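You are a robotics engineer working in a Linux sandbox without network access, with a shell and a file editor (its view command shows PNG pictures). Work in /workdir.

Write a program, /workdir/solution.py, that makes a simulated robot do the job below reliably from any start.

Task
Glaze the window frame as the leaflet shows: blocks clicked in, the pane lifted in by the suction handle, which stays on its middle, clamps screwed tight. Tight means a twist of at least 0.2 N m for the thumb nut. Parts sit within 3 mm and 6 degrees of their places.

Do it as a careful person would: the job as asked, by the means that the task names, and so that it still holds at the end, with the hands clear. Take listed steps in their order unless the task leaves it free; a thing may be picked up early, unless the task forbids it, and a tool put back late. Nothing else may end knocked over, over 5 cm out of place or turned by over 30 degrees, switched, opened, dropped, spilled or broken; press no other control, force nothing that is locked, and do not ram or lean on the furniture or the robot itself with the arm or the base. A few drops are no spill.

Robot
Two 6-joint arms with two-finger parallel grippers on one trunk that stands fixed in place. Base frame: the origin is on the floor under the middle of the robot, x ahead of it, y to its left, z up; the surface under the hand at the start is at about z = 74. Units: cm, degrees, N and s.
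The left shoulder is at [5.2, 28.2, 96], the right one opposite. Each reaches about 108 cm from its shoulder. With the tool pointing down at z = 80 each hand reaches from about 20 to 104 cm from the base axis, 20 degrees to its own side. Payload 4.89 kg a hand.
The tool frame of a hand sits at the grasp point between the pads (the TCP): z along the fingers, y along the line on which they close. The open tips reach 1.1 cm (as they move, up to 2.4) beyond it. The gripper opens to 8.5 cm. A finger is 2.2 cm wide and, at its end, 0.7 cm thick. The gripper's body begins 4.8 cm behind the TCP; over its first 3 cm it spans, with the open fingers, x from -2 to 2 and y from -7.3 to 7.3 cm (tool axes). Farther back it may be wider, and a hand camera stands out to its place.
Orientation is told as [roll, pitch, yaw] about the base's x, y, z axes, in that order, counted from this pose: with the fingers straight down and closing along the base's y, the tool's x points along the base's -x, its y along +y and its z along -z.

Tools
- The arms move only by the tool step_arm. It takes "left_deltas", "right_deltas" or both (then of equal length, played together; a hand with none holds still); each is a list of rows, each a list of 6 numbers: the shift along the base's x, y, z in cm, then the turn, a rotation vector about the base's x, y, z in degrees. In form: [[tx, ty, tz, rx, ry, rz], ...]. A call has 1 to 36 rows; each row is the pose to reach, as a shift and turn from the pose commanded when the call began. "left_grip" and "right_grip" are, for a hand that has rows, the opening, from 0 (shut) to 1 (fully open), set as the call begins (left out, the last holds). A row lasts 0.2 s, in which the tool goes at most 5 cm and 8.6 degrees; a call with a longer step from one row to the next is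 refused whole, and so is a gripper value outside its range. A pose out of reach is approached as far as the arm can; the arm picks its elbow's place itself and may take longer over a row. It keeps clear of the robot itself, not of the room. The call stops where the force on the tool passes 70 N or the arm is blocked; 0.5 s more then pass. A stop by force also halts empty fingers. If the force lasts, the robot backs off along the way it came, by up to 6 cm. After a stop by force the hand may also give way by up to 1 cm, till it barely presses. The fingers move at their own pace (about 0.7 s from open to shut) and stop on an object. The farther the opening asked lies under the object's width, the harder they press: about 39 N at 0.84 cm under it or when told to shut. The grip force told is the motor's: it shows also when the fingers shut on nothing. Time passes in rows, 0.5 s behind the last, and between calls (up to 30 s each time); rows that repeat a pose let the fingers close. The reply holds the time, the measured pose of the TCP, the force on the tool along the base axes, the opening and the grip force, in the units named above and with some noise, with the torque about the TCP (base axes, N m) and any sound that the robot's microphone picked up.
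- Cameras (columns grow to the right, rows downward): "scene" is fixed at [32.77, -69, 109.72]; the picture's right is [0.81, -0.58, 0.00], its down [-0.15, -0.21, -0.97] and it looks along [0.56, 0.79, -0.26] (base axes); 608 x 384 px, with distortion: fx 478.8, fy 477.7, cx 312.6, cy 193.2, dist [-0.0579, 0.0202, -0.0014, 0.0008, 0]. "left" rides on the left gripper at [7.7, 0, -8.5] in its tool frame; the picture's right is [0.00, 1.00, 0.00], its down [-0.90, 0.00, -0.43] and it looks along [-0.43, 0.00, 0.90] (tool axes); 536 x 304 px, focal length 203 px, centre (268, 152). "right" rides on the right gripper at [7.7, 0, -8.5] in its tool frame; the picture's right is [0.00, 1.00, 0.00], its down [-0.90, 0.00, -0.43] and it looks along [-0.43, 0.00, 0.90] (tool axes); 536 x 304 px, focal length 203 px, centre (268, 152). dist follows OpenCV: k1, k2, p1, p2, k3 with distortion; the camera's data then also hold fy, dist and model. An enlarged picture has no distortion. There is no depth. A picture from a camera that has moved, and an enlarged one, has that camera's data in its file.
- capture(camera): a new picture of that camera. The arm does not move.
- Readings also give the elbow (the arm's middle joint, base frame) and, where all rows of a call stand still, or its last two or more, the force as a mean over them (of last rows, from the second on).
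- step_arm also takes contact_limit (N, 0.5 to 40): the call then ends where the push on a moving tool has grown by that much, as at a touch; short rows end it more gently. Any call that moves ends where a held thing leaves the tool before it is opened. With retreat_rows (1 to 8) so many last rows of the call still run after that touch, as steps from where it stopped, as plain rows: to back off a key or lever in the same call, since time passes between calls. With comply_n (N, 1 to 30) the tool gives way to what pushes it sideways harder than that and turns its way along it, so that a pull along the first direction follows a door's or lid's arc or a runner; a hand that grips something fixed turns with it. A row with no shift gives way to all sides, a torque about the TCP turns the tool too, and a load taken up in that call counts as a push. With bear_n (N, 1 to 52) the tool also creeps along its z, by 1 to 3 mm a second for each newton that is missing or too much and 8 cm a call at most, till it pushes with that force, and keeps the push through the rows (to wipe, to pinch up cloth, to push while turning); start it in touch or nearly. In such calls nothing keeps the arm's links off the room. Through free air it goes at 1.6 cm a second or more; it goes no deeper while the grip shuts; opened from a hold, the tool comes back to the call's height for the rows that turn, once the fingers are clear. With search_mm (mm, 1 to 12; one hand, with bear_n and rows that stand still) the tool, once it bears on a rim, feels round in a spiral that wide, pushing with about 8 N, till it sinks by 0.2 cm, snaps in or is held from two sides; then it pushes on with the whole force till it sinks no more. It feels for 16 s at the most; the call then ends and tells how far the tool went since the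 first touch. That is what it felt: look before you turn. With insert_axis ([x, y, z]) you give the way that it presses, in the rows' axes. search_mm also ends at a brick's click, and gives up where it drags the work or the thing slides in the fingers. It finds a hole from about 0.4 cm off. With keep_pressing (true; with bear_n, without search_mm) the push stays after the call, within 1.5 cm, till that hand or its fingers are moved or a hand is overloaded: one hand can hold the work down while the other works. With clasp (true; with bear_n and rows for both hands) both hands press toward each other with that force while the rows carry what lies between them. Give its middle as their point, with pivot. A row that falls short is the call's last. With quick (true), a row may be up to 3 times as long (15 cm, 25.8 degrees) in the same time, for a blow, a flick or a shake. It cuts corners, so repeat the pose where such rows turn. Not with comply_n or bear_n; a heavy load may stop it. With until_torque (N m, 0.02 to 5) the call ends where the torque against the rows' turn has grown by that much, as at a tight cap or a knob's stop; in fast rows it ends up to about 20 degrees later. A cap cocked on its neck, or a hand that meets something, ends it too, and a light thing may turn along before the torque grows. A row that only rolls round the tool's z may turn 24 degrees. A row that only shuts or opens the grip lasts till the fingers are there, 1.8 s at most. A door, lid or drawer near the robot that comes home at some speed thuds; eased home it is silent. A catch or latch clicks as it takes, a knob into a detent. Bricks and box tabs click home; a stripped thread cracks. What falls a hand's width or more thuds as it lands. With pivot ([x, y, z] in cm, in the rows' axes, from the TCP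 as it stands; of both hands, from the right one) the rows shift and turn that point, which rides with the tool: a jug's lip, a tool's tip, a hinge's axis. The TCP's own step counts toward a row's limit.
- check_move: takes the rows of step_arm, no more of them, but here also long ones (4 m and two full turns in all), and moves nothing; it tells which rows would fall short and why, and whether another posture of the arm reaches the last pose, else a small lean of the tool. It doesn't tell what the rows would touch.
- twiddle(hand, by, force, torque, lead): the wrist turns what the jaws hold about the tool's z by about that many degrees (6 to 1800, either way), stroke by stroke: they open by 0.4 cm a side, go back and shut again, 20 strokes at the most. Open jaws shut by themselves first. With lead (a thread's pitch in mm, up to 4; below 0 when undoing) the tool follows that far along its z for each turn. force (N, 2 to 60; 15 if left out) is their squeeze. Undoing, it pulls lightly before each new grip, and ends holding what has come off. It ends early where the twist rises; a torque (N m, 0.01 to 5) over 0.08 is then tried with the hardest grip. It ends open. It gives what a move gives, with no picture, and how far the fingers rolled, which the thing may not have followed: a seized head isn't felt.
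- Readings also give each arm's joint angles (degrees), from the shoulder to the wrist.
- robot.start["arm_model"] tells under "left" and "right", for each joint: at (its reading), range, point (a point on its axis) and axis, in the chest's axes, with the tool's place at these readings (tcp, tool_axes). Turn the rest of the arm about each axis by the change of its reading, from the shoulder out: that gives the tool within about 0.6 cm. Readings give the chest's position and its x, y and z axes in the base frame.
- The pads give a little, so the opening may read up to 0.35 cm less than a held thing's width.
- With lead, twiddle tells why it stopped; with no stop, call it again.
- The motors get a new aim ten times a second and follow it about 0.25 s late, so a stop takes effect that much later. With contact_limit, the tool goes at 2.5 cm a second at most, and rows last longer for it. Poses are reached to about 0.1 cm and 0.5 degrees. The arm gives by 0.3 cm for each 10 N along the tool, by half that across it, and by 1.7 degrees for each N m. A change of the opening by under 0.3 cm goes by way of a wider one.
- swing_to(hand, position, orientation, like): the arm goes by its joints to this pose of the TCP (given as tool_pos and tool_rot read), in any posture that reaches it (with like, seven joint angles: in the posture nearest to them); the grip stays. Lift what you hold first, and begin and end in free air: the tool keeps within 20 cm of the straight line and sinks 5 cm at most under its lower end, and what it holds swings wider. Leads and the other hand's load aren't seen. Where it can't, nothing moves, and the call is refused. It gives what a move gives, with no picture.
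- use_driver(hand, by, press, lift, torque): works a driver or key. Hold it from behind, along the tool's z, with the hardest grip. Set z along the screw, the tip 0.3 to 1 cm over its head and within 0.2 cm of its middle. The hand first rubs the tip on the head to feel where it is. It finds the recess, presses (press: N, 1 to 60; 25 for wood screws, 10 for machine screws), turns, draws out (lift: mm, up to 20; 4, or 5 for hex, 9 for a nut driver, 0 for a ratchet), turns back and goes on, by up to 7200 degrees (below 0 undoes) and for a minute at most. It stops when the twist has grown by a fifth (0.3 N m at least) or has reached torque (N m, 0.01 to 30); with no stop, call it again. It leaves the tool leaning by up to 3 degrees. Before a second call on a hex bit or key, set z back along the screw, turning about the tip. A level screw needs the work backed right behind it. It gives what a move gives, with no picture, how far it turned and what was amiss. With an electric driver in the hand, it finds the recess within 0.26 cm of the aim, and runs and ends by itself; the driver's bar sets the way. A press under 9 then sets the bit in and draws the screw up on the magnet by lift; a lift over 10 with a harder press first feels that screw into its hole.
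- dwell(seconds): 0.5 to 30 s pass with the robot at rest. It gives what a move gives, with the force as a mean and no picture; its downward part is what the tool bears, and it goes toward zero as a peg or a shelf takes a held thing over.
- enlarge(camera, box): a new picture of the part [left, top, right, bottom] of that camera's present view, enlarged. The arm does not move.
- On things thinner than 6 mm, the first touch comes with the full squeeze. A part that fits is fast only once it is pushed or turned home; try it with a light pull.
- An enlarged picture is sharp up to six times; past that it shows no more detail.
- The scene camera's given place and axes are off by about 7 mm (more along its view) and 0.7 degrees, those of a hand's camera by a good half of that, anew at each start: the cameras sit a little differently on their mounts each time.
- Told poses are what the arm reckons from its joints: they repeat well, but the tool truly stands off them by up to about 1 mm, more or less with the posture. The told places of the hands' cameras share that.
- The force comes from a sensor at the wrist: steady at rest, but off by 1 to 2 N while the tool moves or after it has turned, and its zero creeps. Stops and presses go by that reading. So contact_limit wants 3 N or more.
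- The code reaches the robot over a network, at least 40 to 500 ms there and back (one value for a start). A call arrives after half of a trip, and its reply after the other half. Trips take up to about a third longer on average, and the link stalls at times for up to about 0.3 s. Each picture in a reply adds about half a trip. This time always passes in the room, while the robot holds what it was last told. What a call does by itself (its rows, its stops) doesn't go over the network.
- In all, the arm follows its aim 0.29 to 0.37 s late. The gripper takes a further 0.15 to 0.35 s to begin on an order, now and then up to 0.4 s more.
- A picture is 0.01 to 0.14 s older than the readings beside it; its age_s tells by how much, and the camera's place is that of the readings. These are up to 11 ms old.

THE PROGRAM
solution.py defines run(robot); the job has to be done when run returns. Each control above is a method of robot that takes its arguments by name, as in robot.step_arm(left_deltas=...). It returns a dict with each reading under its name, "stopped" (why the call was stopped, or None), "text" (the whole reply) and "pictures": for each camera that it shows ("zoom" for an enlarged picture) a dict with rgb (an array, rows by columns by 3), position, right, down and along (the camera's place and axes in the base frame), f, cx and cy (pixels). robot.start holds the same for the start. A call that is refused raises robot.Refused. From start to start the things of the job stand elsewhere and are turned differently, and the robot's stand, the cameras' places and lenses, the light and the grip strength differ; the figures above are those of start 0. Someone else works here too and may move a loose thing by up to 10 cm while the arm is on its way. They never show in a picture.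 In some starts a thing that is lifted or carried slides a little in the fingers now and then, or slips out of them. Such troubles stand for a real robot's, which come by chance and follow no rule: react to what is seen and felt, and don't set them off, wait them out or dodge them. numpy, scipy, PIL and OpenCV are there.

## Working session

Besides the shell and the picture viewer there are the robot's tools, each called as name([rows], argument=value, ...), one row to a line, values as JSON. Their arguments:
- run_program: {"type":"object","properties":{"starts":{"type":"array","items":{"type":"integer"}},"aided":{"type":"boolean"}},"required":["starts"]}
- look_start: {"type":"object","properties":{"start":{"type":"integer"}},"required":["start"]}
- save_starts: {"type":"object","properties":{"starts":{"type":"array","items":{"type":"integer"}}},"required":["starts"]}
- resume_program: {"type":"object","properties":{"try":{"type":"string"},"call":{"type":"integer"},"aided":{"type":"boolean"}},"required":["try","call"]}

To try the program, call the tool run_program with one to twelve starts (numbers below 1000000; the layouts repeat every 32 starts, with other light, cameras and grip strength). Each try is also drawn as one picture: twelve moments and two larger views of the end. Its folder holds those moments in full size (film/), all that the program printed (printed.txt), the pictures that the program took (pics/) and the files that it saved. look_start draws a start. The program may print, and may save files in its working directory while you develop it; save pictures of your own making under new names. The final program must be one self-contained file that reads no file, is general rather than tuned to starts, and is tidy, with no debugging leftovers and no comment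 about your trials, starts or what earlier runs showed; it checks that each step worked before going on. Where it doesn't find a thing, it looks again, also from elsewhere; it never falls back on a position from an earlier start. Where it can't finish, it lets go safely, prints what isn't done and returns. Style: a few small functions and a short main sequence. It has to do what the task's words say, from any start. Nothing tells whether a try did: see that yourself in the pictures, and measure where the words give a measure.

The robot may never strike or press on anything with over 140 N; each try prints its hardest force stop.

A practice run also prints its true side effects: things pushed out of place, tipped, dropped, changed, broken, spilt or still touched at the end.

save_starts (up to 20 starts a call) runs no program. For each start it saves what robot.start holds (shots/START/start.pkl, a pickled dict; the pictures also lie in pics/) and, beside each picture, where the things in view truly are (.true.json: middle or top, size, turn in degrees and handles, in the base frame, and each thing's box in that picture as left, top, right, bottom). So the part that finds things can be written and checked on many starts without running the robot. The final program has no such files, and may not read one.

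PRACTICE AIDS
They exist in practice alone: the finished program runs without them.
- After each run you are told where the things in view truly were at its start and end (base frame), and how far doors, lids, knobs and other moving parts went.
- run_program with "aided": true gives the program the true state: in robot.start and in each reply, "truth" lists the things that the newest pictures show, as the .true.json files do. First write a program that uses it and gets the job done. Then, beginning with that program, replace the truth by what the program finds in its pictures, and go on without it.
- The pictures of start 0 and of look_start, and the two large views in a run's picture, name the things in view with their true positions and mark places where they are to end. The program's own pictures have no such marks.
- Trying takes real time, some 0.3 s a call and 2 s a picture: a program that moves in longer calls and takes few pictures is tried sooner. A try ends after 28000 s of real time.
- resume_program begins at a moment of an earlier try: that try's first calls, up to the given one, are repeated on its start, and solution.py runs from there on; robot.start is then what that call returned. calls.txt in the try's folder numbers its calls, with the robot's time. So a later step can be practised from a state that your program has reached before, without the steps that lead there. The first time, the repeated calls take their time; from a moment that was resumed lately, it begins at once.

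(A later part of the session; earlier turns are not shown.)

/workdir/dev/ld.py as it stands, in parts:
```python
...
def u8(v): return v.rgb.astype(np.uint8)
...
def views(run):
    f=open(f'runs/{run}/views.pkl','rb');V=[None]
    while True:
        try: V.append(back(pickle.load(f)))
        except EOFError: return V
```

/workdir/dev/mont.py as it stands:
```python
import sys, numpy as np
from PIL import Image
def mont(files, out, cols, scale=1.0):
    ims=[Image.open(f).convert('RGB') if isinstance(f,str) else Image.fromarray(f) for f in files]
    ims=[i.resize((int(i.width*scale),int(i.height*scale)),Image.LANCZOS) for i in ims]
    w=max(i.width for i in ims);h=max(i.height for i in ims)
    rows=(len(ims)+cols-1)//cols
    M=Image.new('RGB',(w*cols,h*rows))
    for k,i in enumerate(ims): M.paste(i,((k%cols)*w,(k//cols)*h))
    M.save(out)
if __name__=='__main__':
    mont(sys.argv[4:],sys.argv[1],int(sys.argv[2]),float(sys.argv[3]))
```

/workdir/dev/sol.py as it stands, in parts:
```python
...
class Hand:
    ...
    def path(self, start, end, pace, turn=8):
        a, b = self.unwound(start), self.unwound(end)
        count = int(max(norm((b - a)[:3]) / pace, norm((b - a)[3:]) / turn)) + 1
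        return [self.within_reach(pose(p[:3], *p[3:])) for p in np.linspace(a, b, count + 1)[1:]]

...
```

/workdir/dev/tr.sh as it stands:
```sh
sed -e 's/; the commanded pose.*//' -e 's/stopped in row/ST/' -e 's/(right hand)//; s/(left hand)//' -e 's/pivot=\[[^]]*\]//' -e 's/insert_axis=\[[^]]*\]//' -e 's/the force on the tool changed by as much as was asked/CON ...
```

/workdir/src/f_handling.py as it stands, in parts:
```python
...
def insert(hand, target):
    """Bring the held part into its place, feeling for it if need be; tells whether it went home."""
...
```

run_program(starts=[304,305,306,307,308,309,310,311,312,313,314,315], aided=true)

```text
start 304: the program ran to its end; ended at 1442 s after 616 calls; force stops 0; side effects: none; picture: runs/036_start304/film.png
truly, at the start (base frame, cm): black-edged pane middle [89.5, 36.3, 78.7], turned -90.0 degrees; suction handle middle [67.3, 9.7, 76.6], turned 73.0 degrees; glass clamp middle [94.9, -15.4, 74.6], turned -115.0 degrees; glass clamp middle [109.9, -21.4, 74.6], turned 99.0 degrees; glass clamp middle [80.0, -29.4, 74.6], turned 129.0 degrees; glass clamp middle [79.7, -38.4, 74.6], turned -9.0 degrees; setting block middle [91.0, -20.3, 74.8], turned -77.0 degrees; thumb nut middle [68.4, -15.2, 74.8], turned 118.0 degrees; setting block middle [86.4, -15.3, 74.8], turned -84.0 degrees; thumb nut middle [74.5, -32.7, 74.8], turned 91.0 degrees; setting block middle [90.4, -28.0, 74.8], turned -56.0 degrees; thumb nut middle [67.6, -10.0, 74.8], turned 99.0 degrees; setting block middle [79.6, -18.8, 74.8], turned -82.0 degrees; thumb nut middle [72.3, -20.4, 74.8], turned -72.0 degrees
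truly, at the end (base frame, cm): black-edged pane middle [85.5, 5.4, 78.9], turned -89.0 degrees; suction handle middle [85.5, 5.9, 81.7], turned -90.0 degrees; glass clamp middle [77.1, 10.6, 79.7], turned -90.0 degrees; glass clamp middle [77.1, 0.0, 79.7], turned -90.0 degrees; glass clamp middle [93.8, 2.0, 79.7], turned 90.0 degrees; glass clamp middle [93.9, 10.6, 79.7], turned 90.0 degrees; thumb nut middle [95.2, 2.0, 81.1], turned 154.0 degrees; setting block middle [91.2, 2.0, 77.9], turned -90.0 degrees; thumb nut middle [75.8, 0.0, 81.1], turned -105.0 degrees; setting block middle [79.8, 0.0, 77.9], turned -90.0 degrees; thumb nut middle [95.2, 10.6, 81.1], turned 124.0 degrees; thumb nut middle [75.8, 10.6, 81.1], turned 84.0 degrees
Beginning this step anew: the glass clamp slipped out of the fingers
All parts are fitted.
clock 1441.6 calls 616 pics 83 cpu 79

start 305: the program ran to its end; ended at 1228 s after 563 calls; force stops 0; side effects: none; picture: runs/036_start305/film.png
truly, at the start (base frame, cm): black-edged pane middle [84.5, 31.3, 78.7], turned -90.0 degrees; suction handle middle [64.1, 17.5, 76.6], turned 107.0 degrees; glass clamp middle [87.3, -21.0, 74.6], turned 116.0 degrees; glass clamp middle [93.1, -35.7, 74.6], turned 143.0 degrees; glass clamp middle [96.2, -21.1, 74.6], turned -94.0 degrees; glass clamp middle [104.0, -34.8, 74.6], turned -88.0 degrees; setting block middle [71.3, -18.4, 74.8], turned -9.0 degrees; thumb nut middle [74.4, -44.1, 74.8], turned -45.0 degrees; setting block middle [77.5, -22.8, 74.8], turned 105.0 degrees; thumb nut middle [84.7, -34.2, 74.8], turned -165.0 degrees; setting block middle [63.1, -23.5, 74.8], turned 171.0 degrees; thumb nut middle [61.9, -4.2, 74.8], turned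 82.0 degrees; setting block middle [88.7, -26.4, 74.8], turned -80.0 degrees; thumb nut middle [92.8, -44.6, 74.8], turned -30.0 degrees
truly, at the end (base frame, cm): black-edged pane middle [80.5, 0.4, 78.9], turned -90.0 degrees; suction handle middle [80.5, 1.0, 81.7], turned -90.0 degrees; glass clamp middle [88.8, 5.6, 79.7], turned 90.0 degrees; glass clamp middle [89.0, -2.9, 79.7], turned 90.0 degrees; glass clamp middle [72.0, 5.6, 79.7], turned -90.0 degrees; glass clamp middle [72.0, -4.9, 79.7], turned -90.0 degrees; thumb nut middle [90.2, -3.0, 81.1], turned 17.0 degrees; thumb nut middle [70.8, 5.6, 81.1], turned -7.0 degrees; thumb nut middle [90.2, 5.6, 81.1], turned 104.0 degrees; thumb nut middle [70.8, -5.0, 81.1], turned 145.0 degrees
Beginning this step anew: the setting block is not where it was
Beginning this step anew: the glass clamp slipped out of the fingers
All parts are fitted.
clock 1228.3 calls 563 pics 98 cpu 73

start 306: the program ran to its end; ended at 1311 s after 553 calls; force stops 0; side effects: none; picture: runs/036_start306/film.png
truly, at the start (base frame, cm): black-edged pane middle [84.5, 36.3, 78.7], turned -90.0 degrees; suction handle middle [70.9, 34.6, 76.9], turned 99.0 degrees; glass clamp middle [89.6, -14.3, 74.6], turned 29.0 degrees; glass clamp middle [98.4, -13.8, 74.6], turned 159.0 degrees; glass clamp middle [90.2, -26.0, 74.6], turned -90.0 degrees; glass clamp middle [95.0, -35.4, 74.6], turned -1.0 degrees; setting block middle [83.1, -16.7, 74.8], turned -109.0 degrees; thumb nut middle [77.5, -43.1, 74.8], turned 72.0 degrees; setting block middle [73.1, -18.2, 74.8], turned -106.0 degrees; thumb nut middle [63.1, -0.7, 74.8], turned -38.0 degrees; setting block middle [72.0, -27.8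, 74.8], turned -123.0 degrees; thumb nut middle [64.6, -22.2, 74.8], turned -34.0 degrees; setting block middle [79.3, -22.8, 74.8], turned -13.0 degrees; thumb nut middle [76.4, -35.0, 74.8], turned -161.0 degrees
truly, at the end (base frame, cm): black-edged pane middle [80.5, 5.4, 78.9], turned -90.0 degrees; suction handle middle [80.5, 5.9, 81.7], turned -90.0 degrees; glass clamp middle [88.9, 10.6, 79.7], turned 90.0 degrees; glass clamp middle [72.1, 0.0, 79.7], turned -90.0 degrees; glass clamp middle [88.9, 1.9, 79.7], turned 90.0 degrees; glass clamp middle [72.0, 10.6, 79.7], turned -90.0 degrees; thumb nut middle [70.8, 0.0, 81.1], turned -131.0 degrees; thumb nut middle [90.2, 10.6, 81.1], turned 120.0 degrees; setting block middle [86.2, 2.0, 77.9], turned -90.0 degrees; thumb nut middle [90.2, 2.0, 81.1], turned -4.0 degrees; setting block middle [74.8, 0.0, 77.9], turned 90.0 degrees; thumb nut middle [70.8, 10.6, 81.1], turned -3.0 degrees
Beginning this step anew: the fingers did not get hold of the setting block
Beginning this step anew: the glass clamp slipped out of the fingers
All parts are fitted.
clock 1311.3 calls 553 pics 101 cpu 86

start 307: the program ran to its end; ended at 1210 s after 460 calls; force stops 0; side effects: none; picture: runs/036_start307/film.png
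truly, at the start (base frame, cm): black-edged pane middle [84.5, 41.3, 78.7], turned -90.0 degrees; suction handle middle [64.9, 22.8, 76.6], turned 162.0 degrees; glass clamp middle [92.3, -15.8, 74.6], turned -1.0 degrees; glass clamp middle [86.1, -17.4, 74.6], turned -117.0 degrees; glass clamp middle [86.6, -29.5, 74.6], turned 35.0 degrees; glass clamp middle [99.9, -24.1, 74.6], turned -177.0 degrees; setting block middle [88.1, -10.6, 74.8], turned 17.0 degrees; thumb nut middle [68.3, -28.6, 74.8], turned -165.0 degrees; setting block middle [74.9, -10.7, 74.8], turned 16.0 degrees; thumb nut middle [77.1, -25.0, 74.8], turned -121.0 degrees; setting block middle [70.2, -10.7, 74.8], turned -40.0 degrees; thumb nut middle [63.5, -1.8, 74.8], turned -31.0 degrees; setting block middle [65.0, -17.9, 74.8], turned 120.0 degrees; thumb nut middle [94.7, -30.7, 74.8], turned -30.0 degrees
truly, at the end (base frame, cm): black-edged pane middle [80.5, 10.4, 78.9], turned -90.0 degrees; suction handle middle [80.5, 11.0, 81.7], turned -90.0 degrees; glass clamp middle [72.1, 15.6, 79.7], turned -90.0 degrees; glass clamp middle [88.8, 7.0, 79.7], turned 90.0 degrees; glass clamp middle [72.0, 5.0, 79.7], turned -90.0 degrees; setting block middle [74.8, 5.0, 77.9], turned 90.0 degrees; thumb nut middle [90.2, 7.0, 81.1], turned -96.0 degrees; setting block middle [86.2, 7.0, 77.9], turned 90.0 degrees; thumb nut middle [70.8, 15.6, 81.1], turned 35.0 degrees; thumb nut middle [90.2, 15.6, 81.1], turned 120.0 degrees; thumb nut middle [70.8, 5.0, 81.1], turned 129.0 degrees
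All parts are fitted.
clock 1209.5 calls 460 pics 73 cpu 60

start 308: the program ran to its end; ended at 1333 s after 504 calls; force stops 0; side effects: none; picture: runs/036_start308/film.png
truly, at the start (base frame, cm): black-edged pane middle [84.5, 41.3, 78.7], turned -90.0 degrees; suction handle middle [64.4, 23.0, 76.6], turned -50.0 degrees; glass clamp middle [97.0, -14.9, 74.6], turned 114.0 degrees; glass clamp middle [92.6, -20.6, 74.6], turned -87.0 degrees; glass clamp middle [79.1, -24.8, 74.6], turned 93.0 degrees; glass clamp middle [92.6, -32.4, 74.6], turned -48.0 degrees; setting block middle [76.7, -17.0, 74.8], turned 89.0 degrees; thumb nut middle [64.8, -29.8, 74.8], turned 42.0 degrees; setting block middle [85.1, -12.6, 74.8], turned -30.0 degrees; thumb nut middle [73.0, -31.5, 74.8], turned -18.0 degrees; setting block middle [71.4, -20.4, 74.8], turned -5.0 degrees; thumb nut middle [66.5, -10.9, 74.8], turned -45.0 degrees; setting block middle [76.5, -12.4, 74.8], turned -1.0 degrees; thumb nut middle [71.9, -13.8, 74.8], turned -168.0 degrees
truly, at the end (base frame, cm): black-edged pane middle [80.4, 10.4, 78.9], turned -90.0 degrees; suction handle middle [80.4, 10.9, 81.7], turned 90.0 degrees; glass clamp middle [88.8, 7.0, 79.7], turned 90.0 degrees; glass clamp middle [72.0, 15.5, 79.7], turned -90.0 degrees; glass clamp middle [72.1, 5.1, 79.7], turned -90.0 degrees; glass clamp middle [88.9, 15.6, 79.7], turned 90.0 degrees; thumb nut middle [70.8, 15.6, 81.1], turned -142.0 degrees; thumb nut middle [70.8, 5.0, 81.1], turned 144.0 degrees; thumb nut middle [90.2, 15.6, 81.1], turned 111.0 degrees; thumb nut middle [90.2, 7.0, 81.1], turned -109.0 degrees
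Beginning this step anew: the glass clamp is not where it was
All parts are fitted.
clock 1333.0 calls 504 pics 87 cpu 75

start 309: the program ran to its end; ended at 1180 s after 506 calls; force stops 0; side effects: none; picture: runs/036_start309/film.png
truly, at the start (base frame, cm): black-edged pane middle [84.5, 41.3, 78.7], turned -90.0 degrees; suction handle middle [63.3, 29.8, 76.6], turned -108.0 degrees; glass clamp middle [91.4, -10.9, 74.6], turned -24.0 degrees; glass clamp middle [97.0, -18.4, 74.6], turned 167.0 degrees; glass clamp middle [95.3, -25.6, 74.6], turned -110.0 degrees; glass clamp middle [97.2, -39.7, 74.6], turned 152.0 degrees; setting block middle [73.9, -11.5, 74.8], turned -62.0 degrees; thumb nut middle [88.3, -38.4, 74.8], turned -90.0 degrees; setting block middle [86.5, -10.8, 74.8], turned -36.0 degrees; thumb nut middle [76.8, -32.0, 74.8], turned 29.0 degrees; setting block middle [72.8, -16.4, 74.8], turned -41.0 degrees; thumb nut middle [91.6, -16.7, 74.8], turned -170.0 degrees; setting block middle [86.9, -22.6, 74.8], turned 55.0 degrees; thumb nut middle [65.5, -25.0, 74.8], turned -15.0 degrees
truly, at the end (base frame, cm): black-edged pane middle [80.5, 10.5, 78.9], turned -90.0 degrees; suction handle middle [80.5, 11.0, 81.7], turned -90.0 degrees; glass clamp middle [72.1, 15.6, 79.7], turned -90.0 degrees; glass clamp middle [72.1, 5.1, 79.7], turned -90.0 degrees; glass clamp middle [89.0, 15.7, 79.7], turned 90.0 degrees; glass clamp middle [88.9, 7.1, 79.7], turned 90.0 degrees; thumb nut middle [70.8, 15.6, 81.1], turned 76.0 degrees; setting block middle [74.8, 5.0, 77.9], turned -90.0 degrees; thumb nut middle [90.2, 7.0, 81.1], turned 82.0 degrees; setting block middle [86.2, 7.0, 77.9],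 turned -91.0 degrees; thumb nut middle [70.8, 5.0, 81.1], turned -24.0 degrees; thumb nut middle [90.2, 15.6, 81.1], turned 149.0 degrees
All parts are fitted.
clock 1180.0 calls 506 pics 74 cpu 60

start 310: the program ran to its end; ended at 1350 s after 568 calls; force stops 0; side effects: none; picture: runs/036_start310/film.png
truly, at the start (base frame, cm): black-edged pane middle [84.5, 31.3, 78.7], turned -90.0 degrees; suction handle middle [63.3, 30.9, 76.7], turned -102.0 degrees; glass clamp middle [85.7, -19.8, 74.6], turned -97.0 degrees; glass clamp middle [96.5, -27.7, 74.6], turned 140.0 degrees; glass clamp middle [73.6, -37.3, 74.6], turned -66.0 degrees; glass clamp middle [89.8, -37.2, 74.6], turned 4.0 degrees; setting block middle [82.1, -25.1, 74.8], turned -2.0 degrees; thumb nut middle [62.9, -35.6, 74.8], turned 154.0 degrees; setting block middle [72.6, -22.0, 74.8], turned -114.0 degrees; thumb nut middle [66.2, -21.5, 74.8], turned -121.0 degrees; setting block middle [61.6, -22.4, 74.8], turned -98.0 degrees; thumb nut middle [96.3, -13.9, 74.8], turned -47.0 degrees; setting block middle [75.1, -30.5, 74.8], turned -28.0 degrees; thumb nut middle [61.5, -10.8, 74.8], turned -114.0 degrees
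truly, at the end (base frame, cm): black-edged pane middle [80.6, 0.4, 78.9], turned -90.0 degrees; suction handle middle [80.6, 1.0, 81.7], turned -90.0 degrees; glass clamp middle [88.9, -3.0, 79.7], turned 90.0 degrees; glass clamp middle [72.1, 5.7, 79.7], turned -90.0 degrees; glass clamp middle [88.8, 5.6, 79.7], turned 90.0 degrees; glass clamp middle [72.1, -5.0, 79.7], turned -90.0 degrees; setting block middle [74.8, -5.0, 77.9], turned -90.0 degrees; thumb nut middle [90.2, -3.0, 81.1], turned -147.0 degrees; setting block middle [86.2, -3.0, 77.9], turned -90.0 degrees; thumb nut middle [70.8, 5.6, 81.1], turned 29.0 degrees; thumb nut middle [70.8, -5.0, 81.1], turned -137.0 degrees; thumb nut middle [90.2, 5.6, 81.1], turned -74.0 degrees
Beginning this step anew: no glass clamp is within reach
Beginning this step anew: no glass clamp is within reach
All parts are fitted.
clock 1350.2 calls 568 pics 88 cpu 63

start 311: the program ran to its end; ended at 1265 s after 482 calls; force stops 0; side effects: none; picture: runs/036_start311/film.png
truly, at the start (base frame, cm): black-edged pane middle [84.5, 31.3, 78.7], turned -90.0 degrees; suction handle middle [64.6, -1.2, 76.6], turned -173.0 degrees; glass clamp middle [89.8, -20.6, 74.6], turned 148.0 degrees; glass clamp middle [83.6, -30.1, 74.6], turned -110.0 degrees; glass clamp middle [79.4, -39.7, 74.6], turned 85.0 degrees; glass clamp middle [89.1, -39.2, 74.6], turned -63.0 degrees; setting block middle [82.5, -21.4, 74.8], turned 166.0 degrees; thumb nut middle [65.9, -33.6, 74.8], turned 13.0 degrees; setting block middle [64.2, -17.2, 74.8], turned -49.0 degrees; thumb nut middle [104.9, -20.5, 74.8], turned 79.0 degrees; setting block middle [72.7, -28.4, 74.8], turned -53.0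 degrees; thumb nut middle [76.1, -49.5, 74.8], turned -10.0 degrees; setting block middle [75.3, -23.0, 74.8], turned -118.0 degrees; thumb nut middle [83.9, -51.3, 74.8], turned 36.0 degrees
truly, at the end (base frame, cm): black-edged pane middle [80.5, 0.4, 78.9], turned -90.0 degrees; suction handle middle [80.5, 1.0, 81.7], turned -90.0 degrees; glass clamp middle [72.1, -5.0, 79.7], turned -90.0 degrees; glass clamp middle [88.9, -2.9, 79.7], turned 90.0 degrees; glass clamp middle [88.8, 5.7, 79.7], turned 90.0 degrees; glass clamp middle [72.1, 5.6, 79.7], turned -90.0 degrees; setting block middle [74.8, -5.0, 77.9], turned 90.0 degrees; thumb nut middle [90.2, 5.6, 81.1], turned 92.0 degrees; thumb nut middle [70.8, -5.0, 81.1], turned -135.0 degrees; setting block middle [86.2, -3.0, 77.9], turned -90.0 degrees; thumb nut middle [90.2, -3.0, 81.1], turned 69.0 degrees; thumb nut middle [70.8, 5.6, 81.1], turned -141.0 degrees
All parts are fitted.
clock 1264.5 calls 482 pics 72 cpu 56

start 312: the program ran to its end; ended at 1227 s after 530 calls; force stops 0; side effects: none; picture: runs/036_start312/film.png
truly, at the start (base frame, cm): black-edged pane middle [84.5, 26.3, 78.7], turned -90.0 degrees; suction handle middle [63.0, 13.1, 76.6], turned 35.0 degrees; glass clamp middle [86.4, -23.9, 74.6], turned -96.0 degrees; glass clamp middle [99.2, -26.1, 74.6], turned 54.0 degrees; glass clamp middle [97.4, -36.7, 74.6], turned -174.0 degrees; glass clamp middle [96.5, -49.6, 74.6], turned -7.0 degrees; setting block middle [87.4, -29.1, 74.8], turned -118.0 degrees; thumb nut middle [84.4, -36.6, 74.8], turned -57.0 degrees; setting block middle [77.2, -25.3, 74.8], turned -83.0 degrees; thumb nut middle [82.0, -47.6, 74.8], turned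 -179.0 degrees; setting block middle [82.8, -28.0, 74.8], turned -158.0 degrees; thumb nut middle [68.3, -29.0, 74.8], turned 24.0 degrees; setting block middle [76.2, -30.3, 74.8], turned -89.0 degrees; thumb nut middle [58.4, -21.1, 74.8], turned -143.0 degrees
truly, at the end (base frame, cm): black-edged pane middle [80.5, -4.7, 78.9], turned -90.0 degrees; suction handle middle [80.5, -3.9, 81.7], turned -90.0 degrees; glass clamp middle [88.9, -8.1, 79.7], turned 90.0 degrees; glass clamp middle [72.1, -10.0, 79.7], turned -90.0 degrees; glass clamp middle [72.1, 0.7, 79.7], turned -90.0 degrees; glass clamp middle [88.9, 0.6, 79.7], turned 90.0 degrees; setting block middle [74.8, 0.6, 77.9], turned -90.0 degrees; thumb nut middle [70.8, -10.0, 81.1], turned 100.0 degrees; thumb nut middle [70.8, 0.6, 81.1], turned -4.0 degrees; thumb nut middle [90.2, -8.0, 81.1], turned 94.0 degrees; setting block middle [86.2, 0.6, 77.9], turned -89.0 degrees; thumb nut middle [90.2, 0.6, 81.1], turned -118.0 degrees
All parts are fitted.
clock 1227.0 calls 530 pics 76 cpu 62

start 313: the program ran to its end; ended at 1209 s after 567 calls; force stops 0; side effects: none; picture: runs/036_start313/film.png
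truly, at the start (base frame, cm): black-edged pane middle [84.5, 31.3, 78.7], turned -90.0 degrees; suction handle middle [63.0, 15.5, 76.6], turned -107.0 degrees; glass clamp middle [94.8, -21.9, 74.6], turned -164.0 degrees; glass clamp middle [76.6, -33.1, 74.6], turned -85.0 degrees; glass clamp middle [103.8, -27.8, 74.6], turned -21.0 degrees; glass clamp middle [95.2, -31.2, 74.6], turned -133.0 degrees; setting block middle [72.9, -23.6, 74.8], turned 82.0 degrees; thumb nut middle [86.9, -42.3, 74.8], turned -22.0 degrees; setting block middle [63.5, -5.8, 74.8], turned 120.0 degrees; thumb nut middle [86.6, -23.5, 74.8], turned 129.0 degrees; setting block middle [65.1, -29.2, 74.8], turned -58.0 degrees; thumb nut middle [83.5, -36.4, 74.8], turned 144.0 degrees; setting block middle [65.4, -20.8, 74.8], turned 46.0 degrees; thumb nut middle [76.7, -38.5, 74.8], turned -8.0 degrees
truly, at the end (base frame, cm): black-edged pane middle [80.5, 0.4, 78.9], turned -90.0 degrees; suction handle middle [80.5, 1.0, 81.7], turned -90.0 degrees; glass clamp middle [72.1, 5.7, 79.7], turned -90.0 degrees; glass clamp middle [88.9, 5.7, 79.7], turned 90.0 degrees; glass clamp middle [72.1, -5.0, 79.7], turned -90.0 degrees; glass clamp middle [88.9, -2.9, 79.7], turned 90.0 degrees; setting block middle [74.8, -5.0, 77.9], turned 90.0 degrees; thumb nut middle [70.8, 5.6, 81.1], turned 153.0 degrees; thumb nut middle [70.8, -5.0, 81.1], turned -78.0 degrees; setting block middle [86.2, -3.0, 77.9], turned -90.0 degrees; thumb nut middle [90.2, -3.0, 81.1], turned -162.0 degrees; thumb nut middle [90.2, 5.6, 81.1], turned 62.0 degrees
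Beginning this step anew: the setting block is not where it was
All parts are fitted.
clock 1208.7 calls 567 pics 95 cpu 69

start 314: the program ran to its end; ended at 1224 s after 559 calls; force stops 0; side effects: sw nut2 on the floor; picture: runs/036_start314/film.png
truly, at the start (base frame, cm): black-edged pane middle [89.5, 21.3, 78.7], turned -90.0 degrees; suction handle middle [72.7, 10.1, 76.6], turned -154.0 degrees; glass clamp middle [88.2, -32.4, 74.6], turned -77.0 degrees; glass clamp middle [97.0, -38.5, 74.6], turned -101.0 degrees; glass clamp middle [108.0, -44.1, 74.6], turned 124.0 degrees; glass clamp middle [99.9, -48.1, 74.6], turned 122.0 degrees; setting block middle [83.0, -32.5, 74.8], turned -96.0 degrees; thumb nut middle [71.4, -48.5, 74.8], turned 40.0 degrees; setting block middle [67.5, -28.6, 74.8], turned 20.0 degrees; thumb nut middle [73.7, -39.9, 74.8], turned -26.0 degrees; setting block middle [76.2, -33.1, 74.8], turned -116.0 degrees; thumb nut middle [71.6, -33.0, 74.8], turned 75.0 degrees; setting block middle [84.2, -37.7, 74.8], turned -72.0 degrees; thumb nut middle [97.3, -30.7, 74.8], turned 137.0 degrees
truly, at the end (base frame, cm): black-edged pane middle [85.4, -9.7, 78.9], turned -90.0 degrees; suction handle middle [85.5, -8.9, 81.7], turned 90.0 degrees; glass clamp middle [93.8, -4.4, 79.7], turned 90.0 degrees; glass clamp middle [77.1, -4.4, 79.7], turned -90.0 degrees; glass clamp middle [77.2, -15.0, 79.7], turned -90.0 degrees; glass clamp middle [93.9, -13.0, 79.7], turned 90.0 degrees; thumb nut middle [95.2, -4.4, 81.1], turned 86.0 degrees; setting block middle [91.2, -13.0, 77.9], turned 90.0 degrees; thumb nut middle [95.2, -13.0, 81.1], turned 26.0 degrees; thumb nut middle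 [75.8, -4.4, 81.1], turned -67.0 degrees
Beginning this step anew: the glass clamp slipped out of the fingers
Beginning this step anew: the thumb nut slipped out of the fingers
Beginning this step anew: the nut came off its stud
Stopped: no thumb nut was found. Not fitted: thumb nut.
clock 1224.1 calls 559 pics 116 cpu 89

start 315: the program ran to its end; ended at 1328 s after 502 calls; force stops 0; side effects: none; picture: runs/036_start315/film.png
truly, at the start (base frame, cm): black-edged pane middle [84.5, 26.3, 78.7], turned -90.0 degrees; suction handle middle [61.4, 24.0, 76.6], turned 155.0 degrees; glass clamp middle [83.5, -25.1, 74.6], turned -48.0 degrees; glass clamp middle [86.8, -33.4, 74.6], turned 91.0 degrees; glass clamp middle [88.9, -41.3, 74.6], turned -72.0 degrees; glass clamp middle [90.5, -47.8, 74.6], turned -19.0 degrees; setting block middle [73.4, -28.9, 74.8], turned -63.0 degrees; thumb nut middle [75.5, -41.2, 74.8], turned -30.0 degrees; setting block middle [67.5, -26.1, 74.8], turned -43.0 degrees; thumb nut middle [92.9, -27.2, 74.8], turned 128.0 degrees; setting block middle [71.7, -34.2, 74.8], turned 117.0 degrees; thumb nut middle [64.3, -21.4, 74.8], turned -132.0 degrees; setting block middle [67.6, -36.6, 74.8], turned 174.0 degrees; thumb nut middle [76.8, -52.8, 74.8], turned -62.0 degrees
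truly, at the end (base frame, cm): black-edged pane middle [80.6, -4.7, 78.9], turned -90.0 degrees; suction handle middle [80.6, -4.0, 81.7], turned 90.0 degrees; glass clamp middle [88.9, 0.6, 79.7], turned 90.0 degrees; glass clamp middle [72.1, -10.0, 79.7], turned -90.0 degrees; glass clamp middle [72.1, 0.6, 79.7], turned -90.0 degrees; glass clamp middle [89.0, -8.0, 79.7], turned 90.0 degrees; thumb nut middle [90.2, -8.0, 81.1], turned 59.0 degrees; setting block middle [86.2, 0.6, 77.9], turned -90.0 degrees; thumb nut middle [70.8, -10.0, 81.1], turned -80.0 degrees; setting block middle [86.2, -8.0, 77.9], turned 90.0 degrees; thumb nut middle [90.2, 0.6, 81.1], turned -134.0 degrees; thumb nut middle [70.8, 0.6, 81.1], turned 111.0 degrees
All parts are fitted.
clock 1328.3 calls 502 pics 72 cpu 59
```

```bash
cd /workdir && sh dev/tr.sh 036_start314 | grep -v "  res" | grep -B24 "RETRY the nut came" | cut -c1-200; echo; sh dev/tr.sh 036_start306 | grep -v "  res" | grep -B8 "RETRY the fingers" | cut -c1-200; echo;  sh dev/tr.sh 036_start310 | grep  "PLAN glass\|RETRY\|leaflet\|ident glass" | cut -c1-180 | tail -16
```

```text
[892s c425 p82]   . r [95.06,-13.18,86.8] [0.0,-14.9,72.1] F [-0.5,-0.7,0.1] T [0.08,-0.06,-0.01] w 4.84 0.0 n=2 
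[892s c426 p83] sits thumb nut [-0.01 -0.01  0.    0.    0.   -0.05] 0.92 free [-0.03 -0.06  0.06  0.07  0.14 -0.73]
[892s c426 p83]   TRUTH final thumb nut est-true [ 0.01  0.22 -0.1 ] dyaw 0.11 tilt est/true 0.0 0 [95.2,-13.0,81.1]
[892s c426 p83] PLAN thumb nut right [ 77.95 -29.44  73.9 ] [51.77 -0.    0.  ] [75.79 -4.22 80.2 ] [-179.89   -0.      0.  ] fitting_plan tilts 0.0 0.0
[896s c427 p83]   . r [77.83,-29.58,80.3] [0.3,-0.2,52.3] F [-1.5,-0.8,0.6] T [0.1,-0.27,0.01] w 4.16 0.0 n=10 right_grip=0.48 
[896s c428 p84] identify thumb nut 0.63 2.37 [ 77.98 -29.4   73.9 ] [ 3.96 -0.    0.  ]
[896s c428 p84]   TRUTH ident thumb nut est-true [ 0.18  0.2  -0.4 ] dyaw -0.04 tilt est/true 0.0 44 [77.8,-29.6,75.1]
[896s c428 p84] hover [0.02 0.04 0.   0.   0.   0.2 ]
[899s c429 p84]   . r [77.93,-29.51,76.81] [-0.1,0.4,52.3] F [-0.4,0.2,-0.7] T [-0.03,-0.06,0.03] w 4.16 0.2 contact_limit=8 n=3 
[901s c430 p84]   . r [77.92,-29.51,76.79] [-0.1,0.4,52.3] F [-0.3,-0.3,-0.5] T [0.03,-0.04,0.01] w 2.6 40.1 n=1 right_grip=0.0 
[902s c431 p84]   . r [77.91,-29.52,78.84] [-0.1,0.4,52.3] F [0.2,-0.3,-0.8] T [0.05,0.04,0.02] w 2.6 40.3 n=4 
[907s c432 p84]   . r [75.7,-4.32,85.19] [0.0,0.3,-179.7] F [3.7,0.6,-1.7] T [-0.08,0.6,0.06] w 2.6 40.0 n=22 
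[907s c433 p85] load [-0.03  0.01  0.25  0.01 -4.53 -0.  ] 0.53
[907s c433 p85]   TRUTH load thumb nut est-true [-0.01  0.38 -0.27] dyaw 0.3 tilt est/true 4.23 47 [75.9,-4.6,83.6]
[909s c434 p85]   . r [75.48,-4.36,84.32] [0.0,4.3,-179.7] F [4.2,1.4,-1.2] T [-0.22,0.65,0.07] w 2.6 39.9 n=3 
[911s c435 p85]   . r [75.48,-4.35,83.77] [0.0,4.3,-179.7] F [-0.6,-0.4,0.1] T [0.06,-0.06,-0.02] w 2.56 40.2 contact_limit=5 n=16 ST 7 : CONTACT
[911s c435 p85] press thumb nut [ 0.   -0.04  0.92 -0.01  0.23  0.18]
[929s c436 p85]   . r [75.24,-3.98,83.21] [-0.2,4.4,179.2] F [-0.4,-1.3,3.5] T [-0.03,-0.03,-0.05] w 1.6 40.0 bear_n=5 search_mm=4  n=3 went: [-0.26,0.39,-0.49]
[930s c437 p85]   . r [75.21,-3.91,83.22] [-0.2,4.5,179.2] F [-0.5,0.3,1.5] T [-0.01,-0.02,0.0] w 1.6 40.4 contact_limit=5 n=8 ST 3 : CONTACT
[930s c437 p85] press thumb nut [-0.26  0.41  0.37  0.19  0.03 -0.9 ]
[938s c438 p85]   . r [75.46,-4.12,83.34] [0.1,4.3,-59.8] F [-9.6,-2.7,2.6] T [0.4,-1.56,-0.2] w 1.6 39.4 ut=0.25 n=31 
[939s c439 p85]   . r [75.45,-4.12,83.34] [0.1,4.3,-59.7] F [-9.9,-3.2,2.6] T [0.48,-1.6,-0.21] w 2.72 0.1 n=1 right_grip=0.32 
[943s c440 p85]   . r [75.18,-3.87,83.31] [0.2,4.4,-179.9] F [0.4,0.4,0.2] T [-0.08,0.04,0.01] w 2.72 0.1 n=16 heard: thud,thud
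[945s c441 p85]   . r [75.17,-4.32,83.35] [0.5,4.6,180.0] F [-2.3,-10.2,0.7] T [-0.21,0.17,-0.06] w 0.48 39.6 n=4 right_grip=0.0 
[945s c441 p85] RETRY the nut came off its stud

[150s c88 p38]   TRUTH final setting block est-true [-0.02 -0.05  0.03] dyaw 0.11 tilt est/true 0.0 0 [74.8,10.6,77.9]
[150s c88 p38] PLAN setting block right [ 79.29 -22.78  74.03] [76.84 -0.    0.  ] [74.8  -0.05 77.13] [ 0.11 -0.    0.  ] fitting_plan tilts 0.0 0.0
[154s c89 p38]   . r [79.36,-22.86,80.82] [0.1,0.2,76.8] F [-1.0,0.5,1.8] T [-0.05,-0.14,-0.14] w 3.67 0.1 n=12 right_grip=0.43 
[154s c90 p39] identify setting block 1.0 2.96 [ 79.31 -22.83  74.03] [76.77 -0.    0.  ]
[154s c90 p39]   TRUTH ident setting block est-true [ 0.01 -0.03  0.03] dyaw -0.23 tilt est/true 0.0 0 [79.3,-22.8,74.8]
[154s c90 p39] hover [ 0.02 -0.05  0.    0.    0.   -0.07]
[157s c91 p39]   . r [79.33,-22.86,77.32] [-0.1,-0.3,76.8] F [0.1,-0.2,-0.1] T [0.02,0.02,0.0] w 3.67 0.1 contact_limit=8 n=3 
[158s c92 p39]   . r [79.32,-22.86,77.31] [-0.1,-0.3,76.8] F [0.2,-0.7,-0.7] T [0.11,0.04,0.0] w 0.0 28.9 n=1 right_grip=0.0 
[158s c92 p39] RETRY the fingers did not get hold of the setting block

[62s c37 p18]   TRUTH ident glass clamp est-true [-0.09  0.08 -0.09] dyaw -0.06 tilt est/true 0.0 0 [73.6,-37.3,74.6]
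[62s c38 p19]   TRUTH ident glass clamp est-true [-0.14  0.07 -0.09] dyaw 0.1 tilt est/true 0.0 0 [85.7,-19.8,74.6]
[62s c39 p20]   TRUTH ident glass clamp est-true [ 0.4  -0.14 -0.67] dyaw -1.04 tilt est/true 1.59 0 [89.8,-37.2,74.6]
[78s c45 p25]   TRUTH ident glass clamp est-true [-0.02  0.1  -0.09] dyaw 1.2 tilt est/true 0.0 0 [96.5,-27.7,74.6]
[249s c126 p48] PLAN glass clamp right [ 72.34 -37.74  73.91] [23.94 15.    0.  ] [90.2   5.62 79.01] [-179.94   15.      0.  ] fitting_plan tilts 0.0 0.0
[258s c129 p49]   TRUTH ident glass clamp est-true [-0.12  0.03 -0.09] dyaw 0.15 tilt est/true 0.0 0 [73.6,-37.3,74.6]
[281s c139 p51] PLAN glass clamp right [ 84.29 -19.58  73.91] [-6.9  5.   0. ] [90.21 -2.98 79.01] [-179.94    5.      0.  ] fitting_plan tilts 0.0 0.0
[286s c141 p52]   TRUTH ident glass clamp est-true [-0.03  0.03 -0.09] dyaw 0.01 tilt est/true 0.0 0 [85.7,-19.8,74.6]
[310s c151 p54] PLAN glass clamp right [ 97.28 -26.6   73.91] [51.2 -5.   0. ] [70.8   5.6  79.01] [-179.94   -5.      0.  ] fitting_plan tilts 0.0 0.0
[314s c153 p55]   TRUTH ident glass clamp est-true [-0.    0.08 -0.09] dyaw 0.66 tilt est/true 0.0 0 [96.5,-27.7,74.6]
[338s c163 p57] RETRY no glass clamp is within reach
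[346s c169 p60]   TRUTH ident glass clamp est-true [ 0.39 -0.12 -0.66] dyaw -1.04 tilt est/true 1.66 0 [89.8,-37.2,74.6]
[354s c175 p65] RETRY no glass clamp is within reach
[359s c178 p67]   TRUTH ident glass clamp est-true [ 0.01  0.   -0.09] dyaw -0.43 tilt est/true 0.0 0 [89.8,-37.2,74.6]
[366s c185 p73] PLAN glass clamp right [ 89.89 -38.48  73.91] [-86.43  -0.     0.  ] [70.81 -5.   79.01] [-179.94   -0.      0.  ] fitting_plan tilts 0.0 0.0
[374s c187 p74]   TRUTH ident glass clamp est-true [ 0.02 -0.01 -0.09] dyaw -0.16 tilt est/true 0.0 0 [89.8,-37.2,74.6]
```

```bash
cd /workdir && sed -n '/^def fit(/,/^def blobs/p' src/b_seeing.py | head -150; sed -n '/^def identify/,/^# -----/p' src/b_seeing.py | head -60; python - <<'E'
import sys; sys.path.insert(0,'dev')
from ld import *
V=views('036_start314'); W=views('036_start310')
mont([u8(V[84]),u8(V[85]),u8(W[20]),u8(W[67])],'/tmp/a.png',2,0.9)
E
sh dev/tr.sh 036_start306 | grep -A30 "RETRY the fingers" | grep "TRUTH ident setting" | cut -c1-200
```

```text
def fit(view, kind, guess, leeway, axes=np.eye(3), reach=0.5):
    """Refine a part's pose by its edges; leeway is its likely error along and about the axes."""
    def moved(x):
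        return nudge(guess, *(x * leeway).reshape(2, 3) @ axes.T)

    def errors(x, matches, soft):
        e = misfit(view, moved(x), matches) / soft
        return np.r_[np.sign(e) * np.sqrt(np.log1p(e * e)), x]

    x, model = np.zeros(6), part_edges(kind)
    while reach > 0.1:
        soft = max(0.7, reach * view.scale(at(guess)) / 4)
        x = least_squares(errors, x, args=(match_edges(view, moved(x), model, reach), soft), max_nfev=12).x
        reach /= 2
    return moved(x), agreement(view, moved(x), model)


def best_fit(view, kind, guess, leeway=(0.2, 0.2, 0, 0, 0, 4), reaches=(0.25, 0.5)):
    """The best of several fits of a part that lies flat, close to the guess unless told otherwise."""
    return max((fit(view, kind, guess, leeway, reach=reach) for reach in reaches), key=lambda pair: pair[1])


def calibrate(views, frame):
    """The frame's pose (its height is known) and the camera's mounting error, from several views."""
    def adopt(x):
        mount = nudge(np.eye(4), x[:3], x[3:6])
        for view in views:
            view.camera = view.told @ mount
        return nudge(frame, (x[6], x[7], 0), (0, 0, x[8])), mount

    x = np.zeros(9)
    for reach in (1.2, 0.8, 0.4, 0.2, 0.1):
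        matches = [match_edges(view, adopt(x)[0], frame_edges, reach) for view in views]

        def errors(x):
            T = adopt(x)[0]
            return np.concatenate([misfit(view, T, m) for view, m in zip(views, matches)] + [0.3 * x])
        x = least_squares(errors, x, loss="cauchy", f_scale=4 * reach, max_nfev=15).x
    return adopt(x)


def find_ring(view, z, bands, taken=(0, 0)):
    """The rough pose of the frame or the pane by its bands, and how well it matches (up to 1)."""
    cell, half = 0.4, 35
    xs, ys = np.arange(40, 125, cell), np.arange(-60, 80, cell)
    points = np.dstack(np.meshgrid(xs, ys, z, indexing="ij"))
    top = view.colours(view.project(points)).mean(2)
    top[~view.shows(view.project(points))] = np.median(top)
    free = np.uint8(norm(points[half:-half, half:-half, :2] - taken[:2], axis=2) > 18)
    found = []
    for yaw in range(-180, 180, 4):
        shape = np.ones((2 * half + 1,) * 2, np.float32)
        for radius, brightness in bands:
            ring = placed(pose(yaw=yaw), band(radius))[:, 1::-1] / cell + half
            cv2.fillPoly(shape, [np.int32(ring * 16)], brightness, shift=4)
        _, score, _, (j, i) = cv2.minMaxLoc(cv2.matchTemplate(top, shape, cv2.TM_CCOEFF_NORMED), free)
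        found.append((pose((xs[i + half], ys[j + half], z), yaw), score))
    return max(found, key=lambda ring: ring[1])


def find_leaflet(view, frame):
    """The middle of the leaflet's foot, by its paper being lighter and warmer than what is round it."""
    across, up = np.array([0, LEAFLET_HALF, 0]), LEAFLET_TOP / 2
    rim = [(up + side * a + s * b, -side * unit(a))
           for a, b in ((across, up), (up, across)) for side in (-1, 1) for s in np.linspace(-0.95, 0.95, 12)]
    points, inward = np.transpose(rim, (1, 0, 2))
    spots, found = placed(frame, grid(np.arange(12, 45, 0.7), np.arange(-30, 30, 0.7), [TABLE])), []
    view.hide(placed(frame, band(7.5, RIM)))
    for yaw in np.arange(-30, 31, 2.5):
        inner, outer = (view.project(spots[:, None] + placed(pose(yaw=yaw), points + d * inward))
                        for d in (0.5, -0.6))
        step = np.log((view.colours(inner) + 40) / (view.colours(outer) + 40)) @ (14, -12, 0)
        score = np.sum(np.tanh(step) * view.shows(outer), 1)
        SPY.setdefault('leaf', []).append((yaw, spots, score))  # DEV
        found.append((score.max(), yaw, score.argmax()))
    _, yaw, i = max(found)
    return pose(spots[i], yaw)


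def colour_mask(rgb, kind):
    r, g, b = cv2.blur(rgb, (2, 2)).transpose(2, 0, 1)
    if kind is BLOCK:
        return (b > 1.7 * r + 8) & (b > 1.25 * g)
    if kind is NUT:
        top = np.maximum(np.maximum(r, g), b)
        grey = top < 1.5 * np.minimum(np.minimum(r, g), b) + 8
        return grey & (top < 0.6 * np.percentile(top, 75))
    red = (r > 1.55 * g + 8) & (r > 1.55 * b + 8)
    return red & (g < 1.6 * b + 4 if kind is CLAMP else g > 1.35 * b)


def blobs(view, kind, z):
def identify(view, kind, spots, hints):
    """The pose of the part that shows at a hinted pose or one of the spots; None if it is no such part."""
    mask, best, found = np.uint8(colour_mask(view.rgb, kind)), 2, None
    SPY["odds"] = 0, 0  # DEV
    for guess, doubt in chain([(T, 0) for T in hints], guesses(view, kind, spots, mask)):
        for height, slope, askew in ((0, 0, 0), (0.3, 5, 0.2)):
            T, share = fit(view, kind, guess, (0.5, 0.5, height, slope, slope, 15), reach=kind.size.max() / 5)
            odds = share + likeness(view, kind, T, mask, 0.08) - doubt - askew
            if odds > SPY["odds"][1]: SPY["odds"] = share, odds  # DEV
            if odds > best:
                best, found = odds, T
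    trace("identify", kind.name, *SPY["odds"], *([] if found is None else [at(found), angles(found)]))  # DEV
    if found is not None: trace_truth("ident", kind, found)  # DEV
    return found


# ---------------------------------------------------------------- moving
[164s c97 p41]   TRUTH ident setting block est-true [0.01 0.03 0.03] dyaw -0.11 tilt est/true 0.0 0 [77.9,-16.6,74.8]
```

View /tmp/a.png

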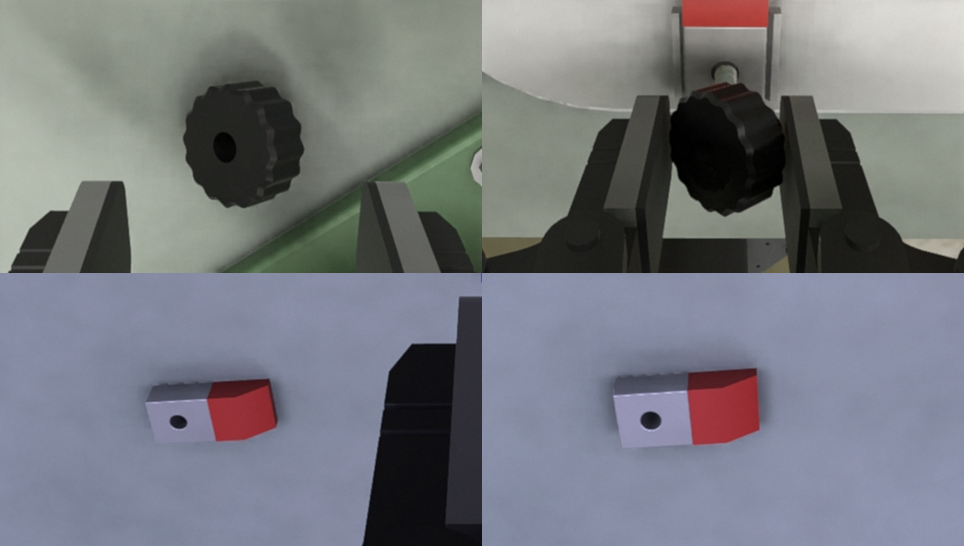

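```bash
cd /workdir && sed -n '/^def resting/,/^def identify/p' src/b_seeing.py; grep -n -A5 "^def resting\|^def tilt" src/a_geometry.py; cat dev/x_drop.py; cat dev/x_fall.py; head -30 dev/t39.py
```

```text
def resting(kind, point, floor, attitude):
    """The part in this attitude on the floor, with its coloured piece over or under the point."""
    x, y, _ = point - placed(attitude, kind.centre)
    return nudge(attitude, (x, y, floor - placed(attitude, kind.corners)[:, 2].min()))


def guesses(view, kind, spots, mask):
    """For each (point, floor, doubt) and each way of lying there: the likeliest pose, and its doubt."""
    for (point, floor, doubt), lie in product(spots, kind.lies):
        yaws = range(0, kind.period if abs(lie[2, 2]) > 0.9 else 360, 12)
        poses = [resting(kind, point, floor, pose(yaw=yaw) @ lie) for yaw in yaws]
        yield max(poses, key=lambda T: likeness(view, kind, T, mask, 0.25)), doubt + 0.1 * (tilt(lie) > 1)


def identify(view, kind, spots, hints):
60:def tilt(T):
61-    return np.degrees(np.arccos(np.clip(T[2, 2], -1, 1)))
62-
63-
64-def change(A, B):
65-    """The shift and the rotation vector that take A to B."""
real_run = run
def run(robot):
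    SPY['short'] = 1
    inject(robot, {'setting block': 0.4, 'glass clamp': 0.4, 'thumb nut': 0.6, 'suction handle': 0.6, 'pane': 0.3})
    real_run(robot)
def run(robot):
    robot = Spy(robot); bench = Bench(robot)
    seed = int(abs(sum(robot.start['left_tool_pos']) * 1000)); rng = np.random.default_rng(seed)
    overview(bench)
    for hand in bench.hands: persist(bench, gauge, hand)
    modeB = rng.random() < 0.33
    if modeB: drops = [(BLOCK, p) for p in POCKETS] + [(HANDLE, None)]; survey(bench, BLOCK)
    else:
        for s in [(HANDLE, None), (PANE, raised(PANE_MIDDLE, RIM - .9))] + [(CLAMP, raised(STUDS[i], RIM)) for i in (0, 3)]:
            persist(bench, fit_part, *s)
        drops = [(CLAMP, raised(STUDS[i], RIM)) for i in (1, 2)] + [(NUT, raised(s, NUT_SEAT)) for s in STUDS]
    for kind, site in drops:
        goal = bench.loose(GLASS)[0].pose if kind is HANDLE else bench.frame @ site
        try:
            for _ in range(3):
                planner, grip, target = plan(bench, kind, goal)
                if not approach(bench, grip): continue
                pick(grip); h = grip.hand
                if planner is not fitting_plan: set_down(bench, h, target); continue
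                old = h.step
                def step(poses, opening=None, **o):
                    k = max(1, len(poses) - 1 - int(rng.integers(0, 9)))
                    old(poses[:k]); old((poses[k:] + [poses[-1]] * 5)[:5], opening=h.width + 0.6)
                h.step = step
                try: bench.travel(h, raised(target, kind.entry + 1.2) @ inv(h.held))
                finally: del h.step
                h.part = None; bench.parts.remove(grip.part); h.move(raised(h.pose, 7)); break
        except Retry as e: trace('RETRY', e)
    names = {k.name: k for k, _ in drops}; things = {}
    lookouts = [(bench.right, -12, -25, 0), (bench.left, -12, 20, 0), (bench.left, -2, 0, -10), (bench.left, -2, 28, -25), (bench.right, 2, -12, -30), (bench.right, -16, -5, 0), (bench.right, 6, -6, 0)]
    trace('LOOKOUTS')
    for hand, x, y, pitch in lookouts:
        bench.travel(hand, pose(at(bench.frame) + (x, y, 26), 0, pitch), opening=0)
        view = hand.look()
        for t in list(SPY['truth']):
            if t['name'] in names and not any(p.fitted and p.kind.name == t['name'] and norm(p.middle - t['centre']) < 1 for p in bench.parts):
                c = np.array(t['centre']); things[tuple(c.round())] = t
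                if view.shows(view.project(c[None]), 10)[0]: hand.look(c, names[t['name']].span); trace('ZOOM', t['name'], t['centre'], t['yaw'], t['tilt'])
    for t in things.values():
        c = np.array(t['centre']); hand = bench.right if t['name'] != 'suction handle' else bench.left
        T = pose(c + (0, 0, 6 if t['name'] != 'suction handle' else 8), rng.choice([0, -90, 90]), 0); r = bench.relief(.5)
        T = raised(T, max(0, .5 - r.gap(hand.points(T, 4.2))))
        try:
            bench.travel(hand, raised(T, 4), opening=4.2); hand.move(T, contact_limit=5)
            hand.look(c, names[t['name']].span); trace('HOVER', t['name'], t['centre'], t['yaw'], t['tilt']); hand.move(raised(T, 4))
        except Retry as e: trace('RETRY', e)
    pickle.dump(dict(frame=bench.frame, stand=bench.stand, leaflet=bench.leaflet, parts=[(p.kind.name, p.pose, p.fitted) for p in bench.parts], things=list(things.values())), open('bench.pkl', 'wb'))
    robot.done(bench)
import sys;sys.path.insert(0,'dev')
from ld import *
def find2(view, table, mode, off, clip):
    red, green, _ = np.log(cv2.blur(view.rgb, (3, 3)) + 40).transpose(2, 0, 1)
    warmth = np.where(view.clear, red - mode * green, np.nan)
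    across, up = np.array([0, LEAFLET_HALF, 0]), LEAFLET_TOP / 2
    rim = [(up + side * a + s * b, -side * unit(a))
           for a, b in ((across, up), (up, across)) for side in (-1, 1) for s in np.linspace(-0.95, 0.95, 12)]
    points, inward = np.transpose(rim, (1, 0, 2))
    spots = grid(np.arange(12, 45, 0.7), np.arange(-30, 30, 0.7), [0]) + table
    best = []
    for yaw in np.arange(-30, 31, 2.5):
        inner, outer = (view.project(spots[:, None] + placed(pose(yaw=yaw), points + d * inward))
                        for d in off)
        step = np.subtract(*(cv2.remap(warmth, p.astype(np.float32), None, cv2.INTER_LINEAR,
                                       borderMode=cv2.BORDER_REPLICATE) for p in (inner, outer)))
        score = np.nansum(np.tanh(step/clip),1)
        best.append((score.max(), yaw, score.argmax()))
    sc, yaw, i = max(best)
    return pose(spots[i], yaw),sc
ims=[]
for r in sorted(glob.glob('runs/031_*')):
    s=int(r.split('start')[1]);f=np.array([t for t in truths(s%32) if 'pane' in t['name']][0]['centre'])-(4,31.3,4.7);V=views(r[5:])
    v=V[3];v.hide(f+band(7,RIM-TABLE))
    Ls=[find2(v,f,*m) for m in ((1,(.6,-.9),.04),(1,(.4,-.6),.06),(.8,(.5,-.5),.08),(.8,(.4,-.6),.12))];print(s,*[np.r_[(at(L)-f)[:2],angles(L)[0],sc].round(1) for L,sc in Ls])
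```

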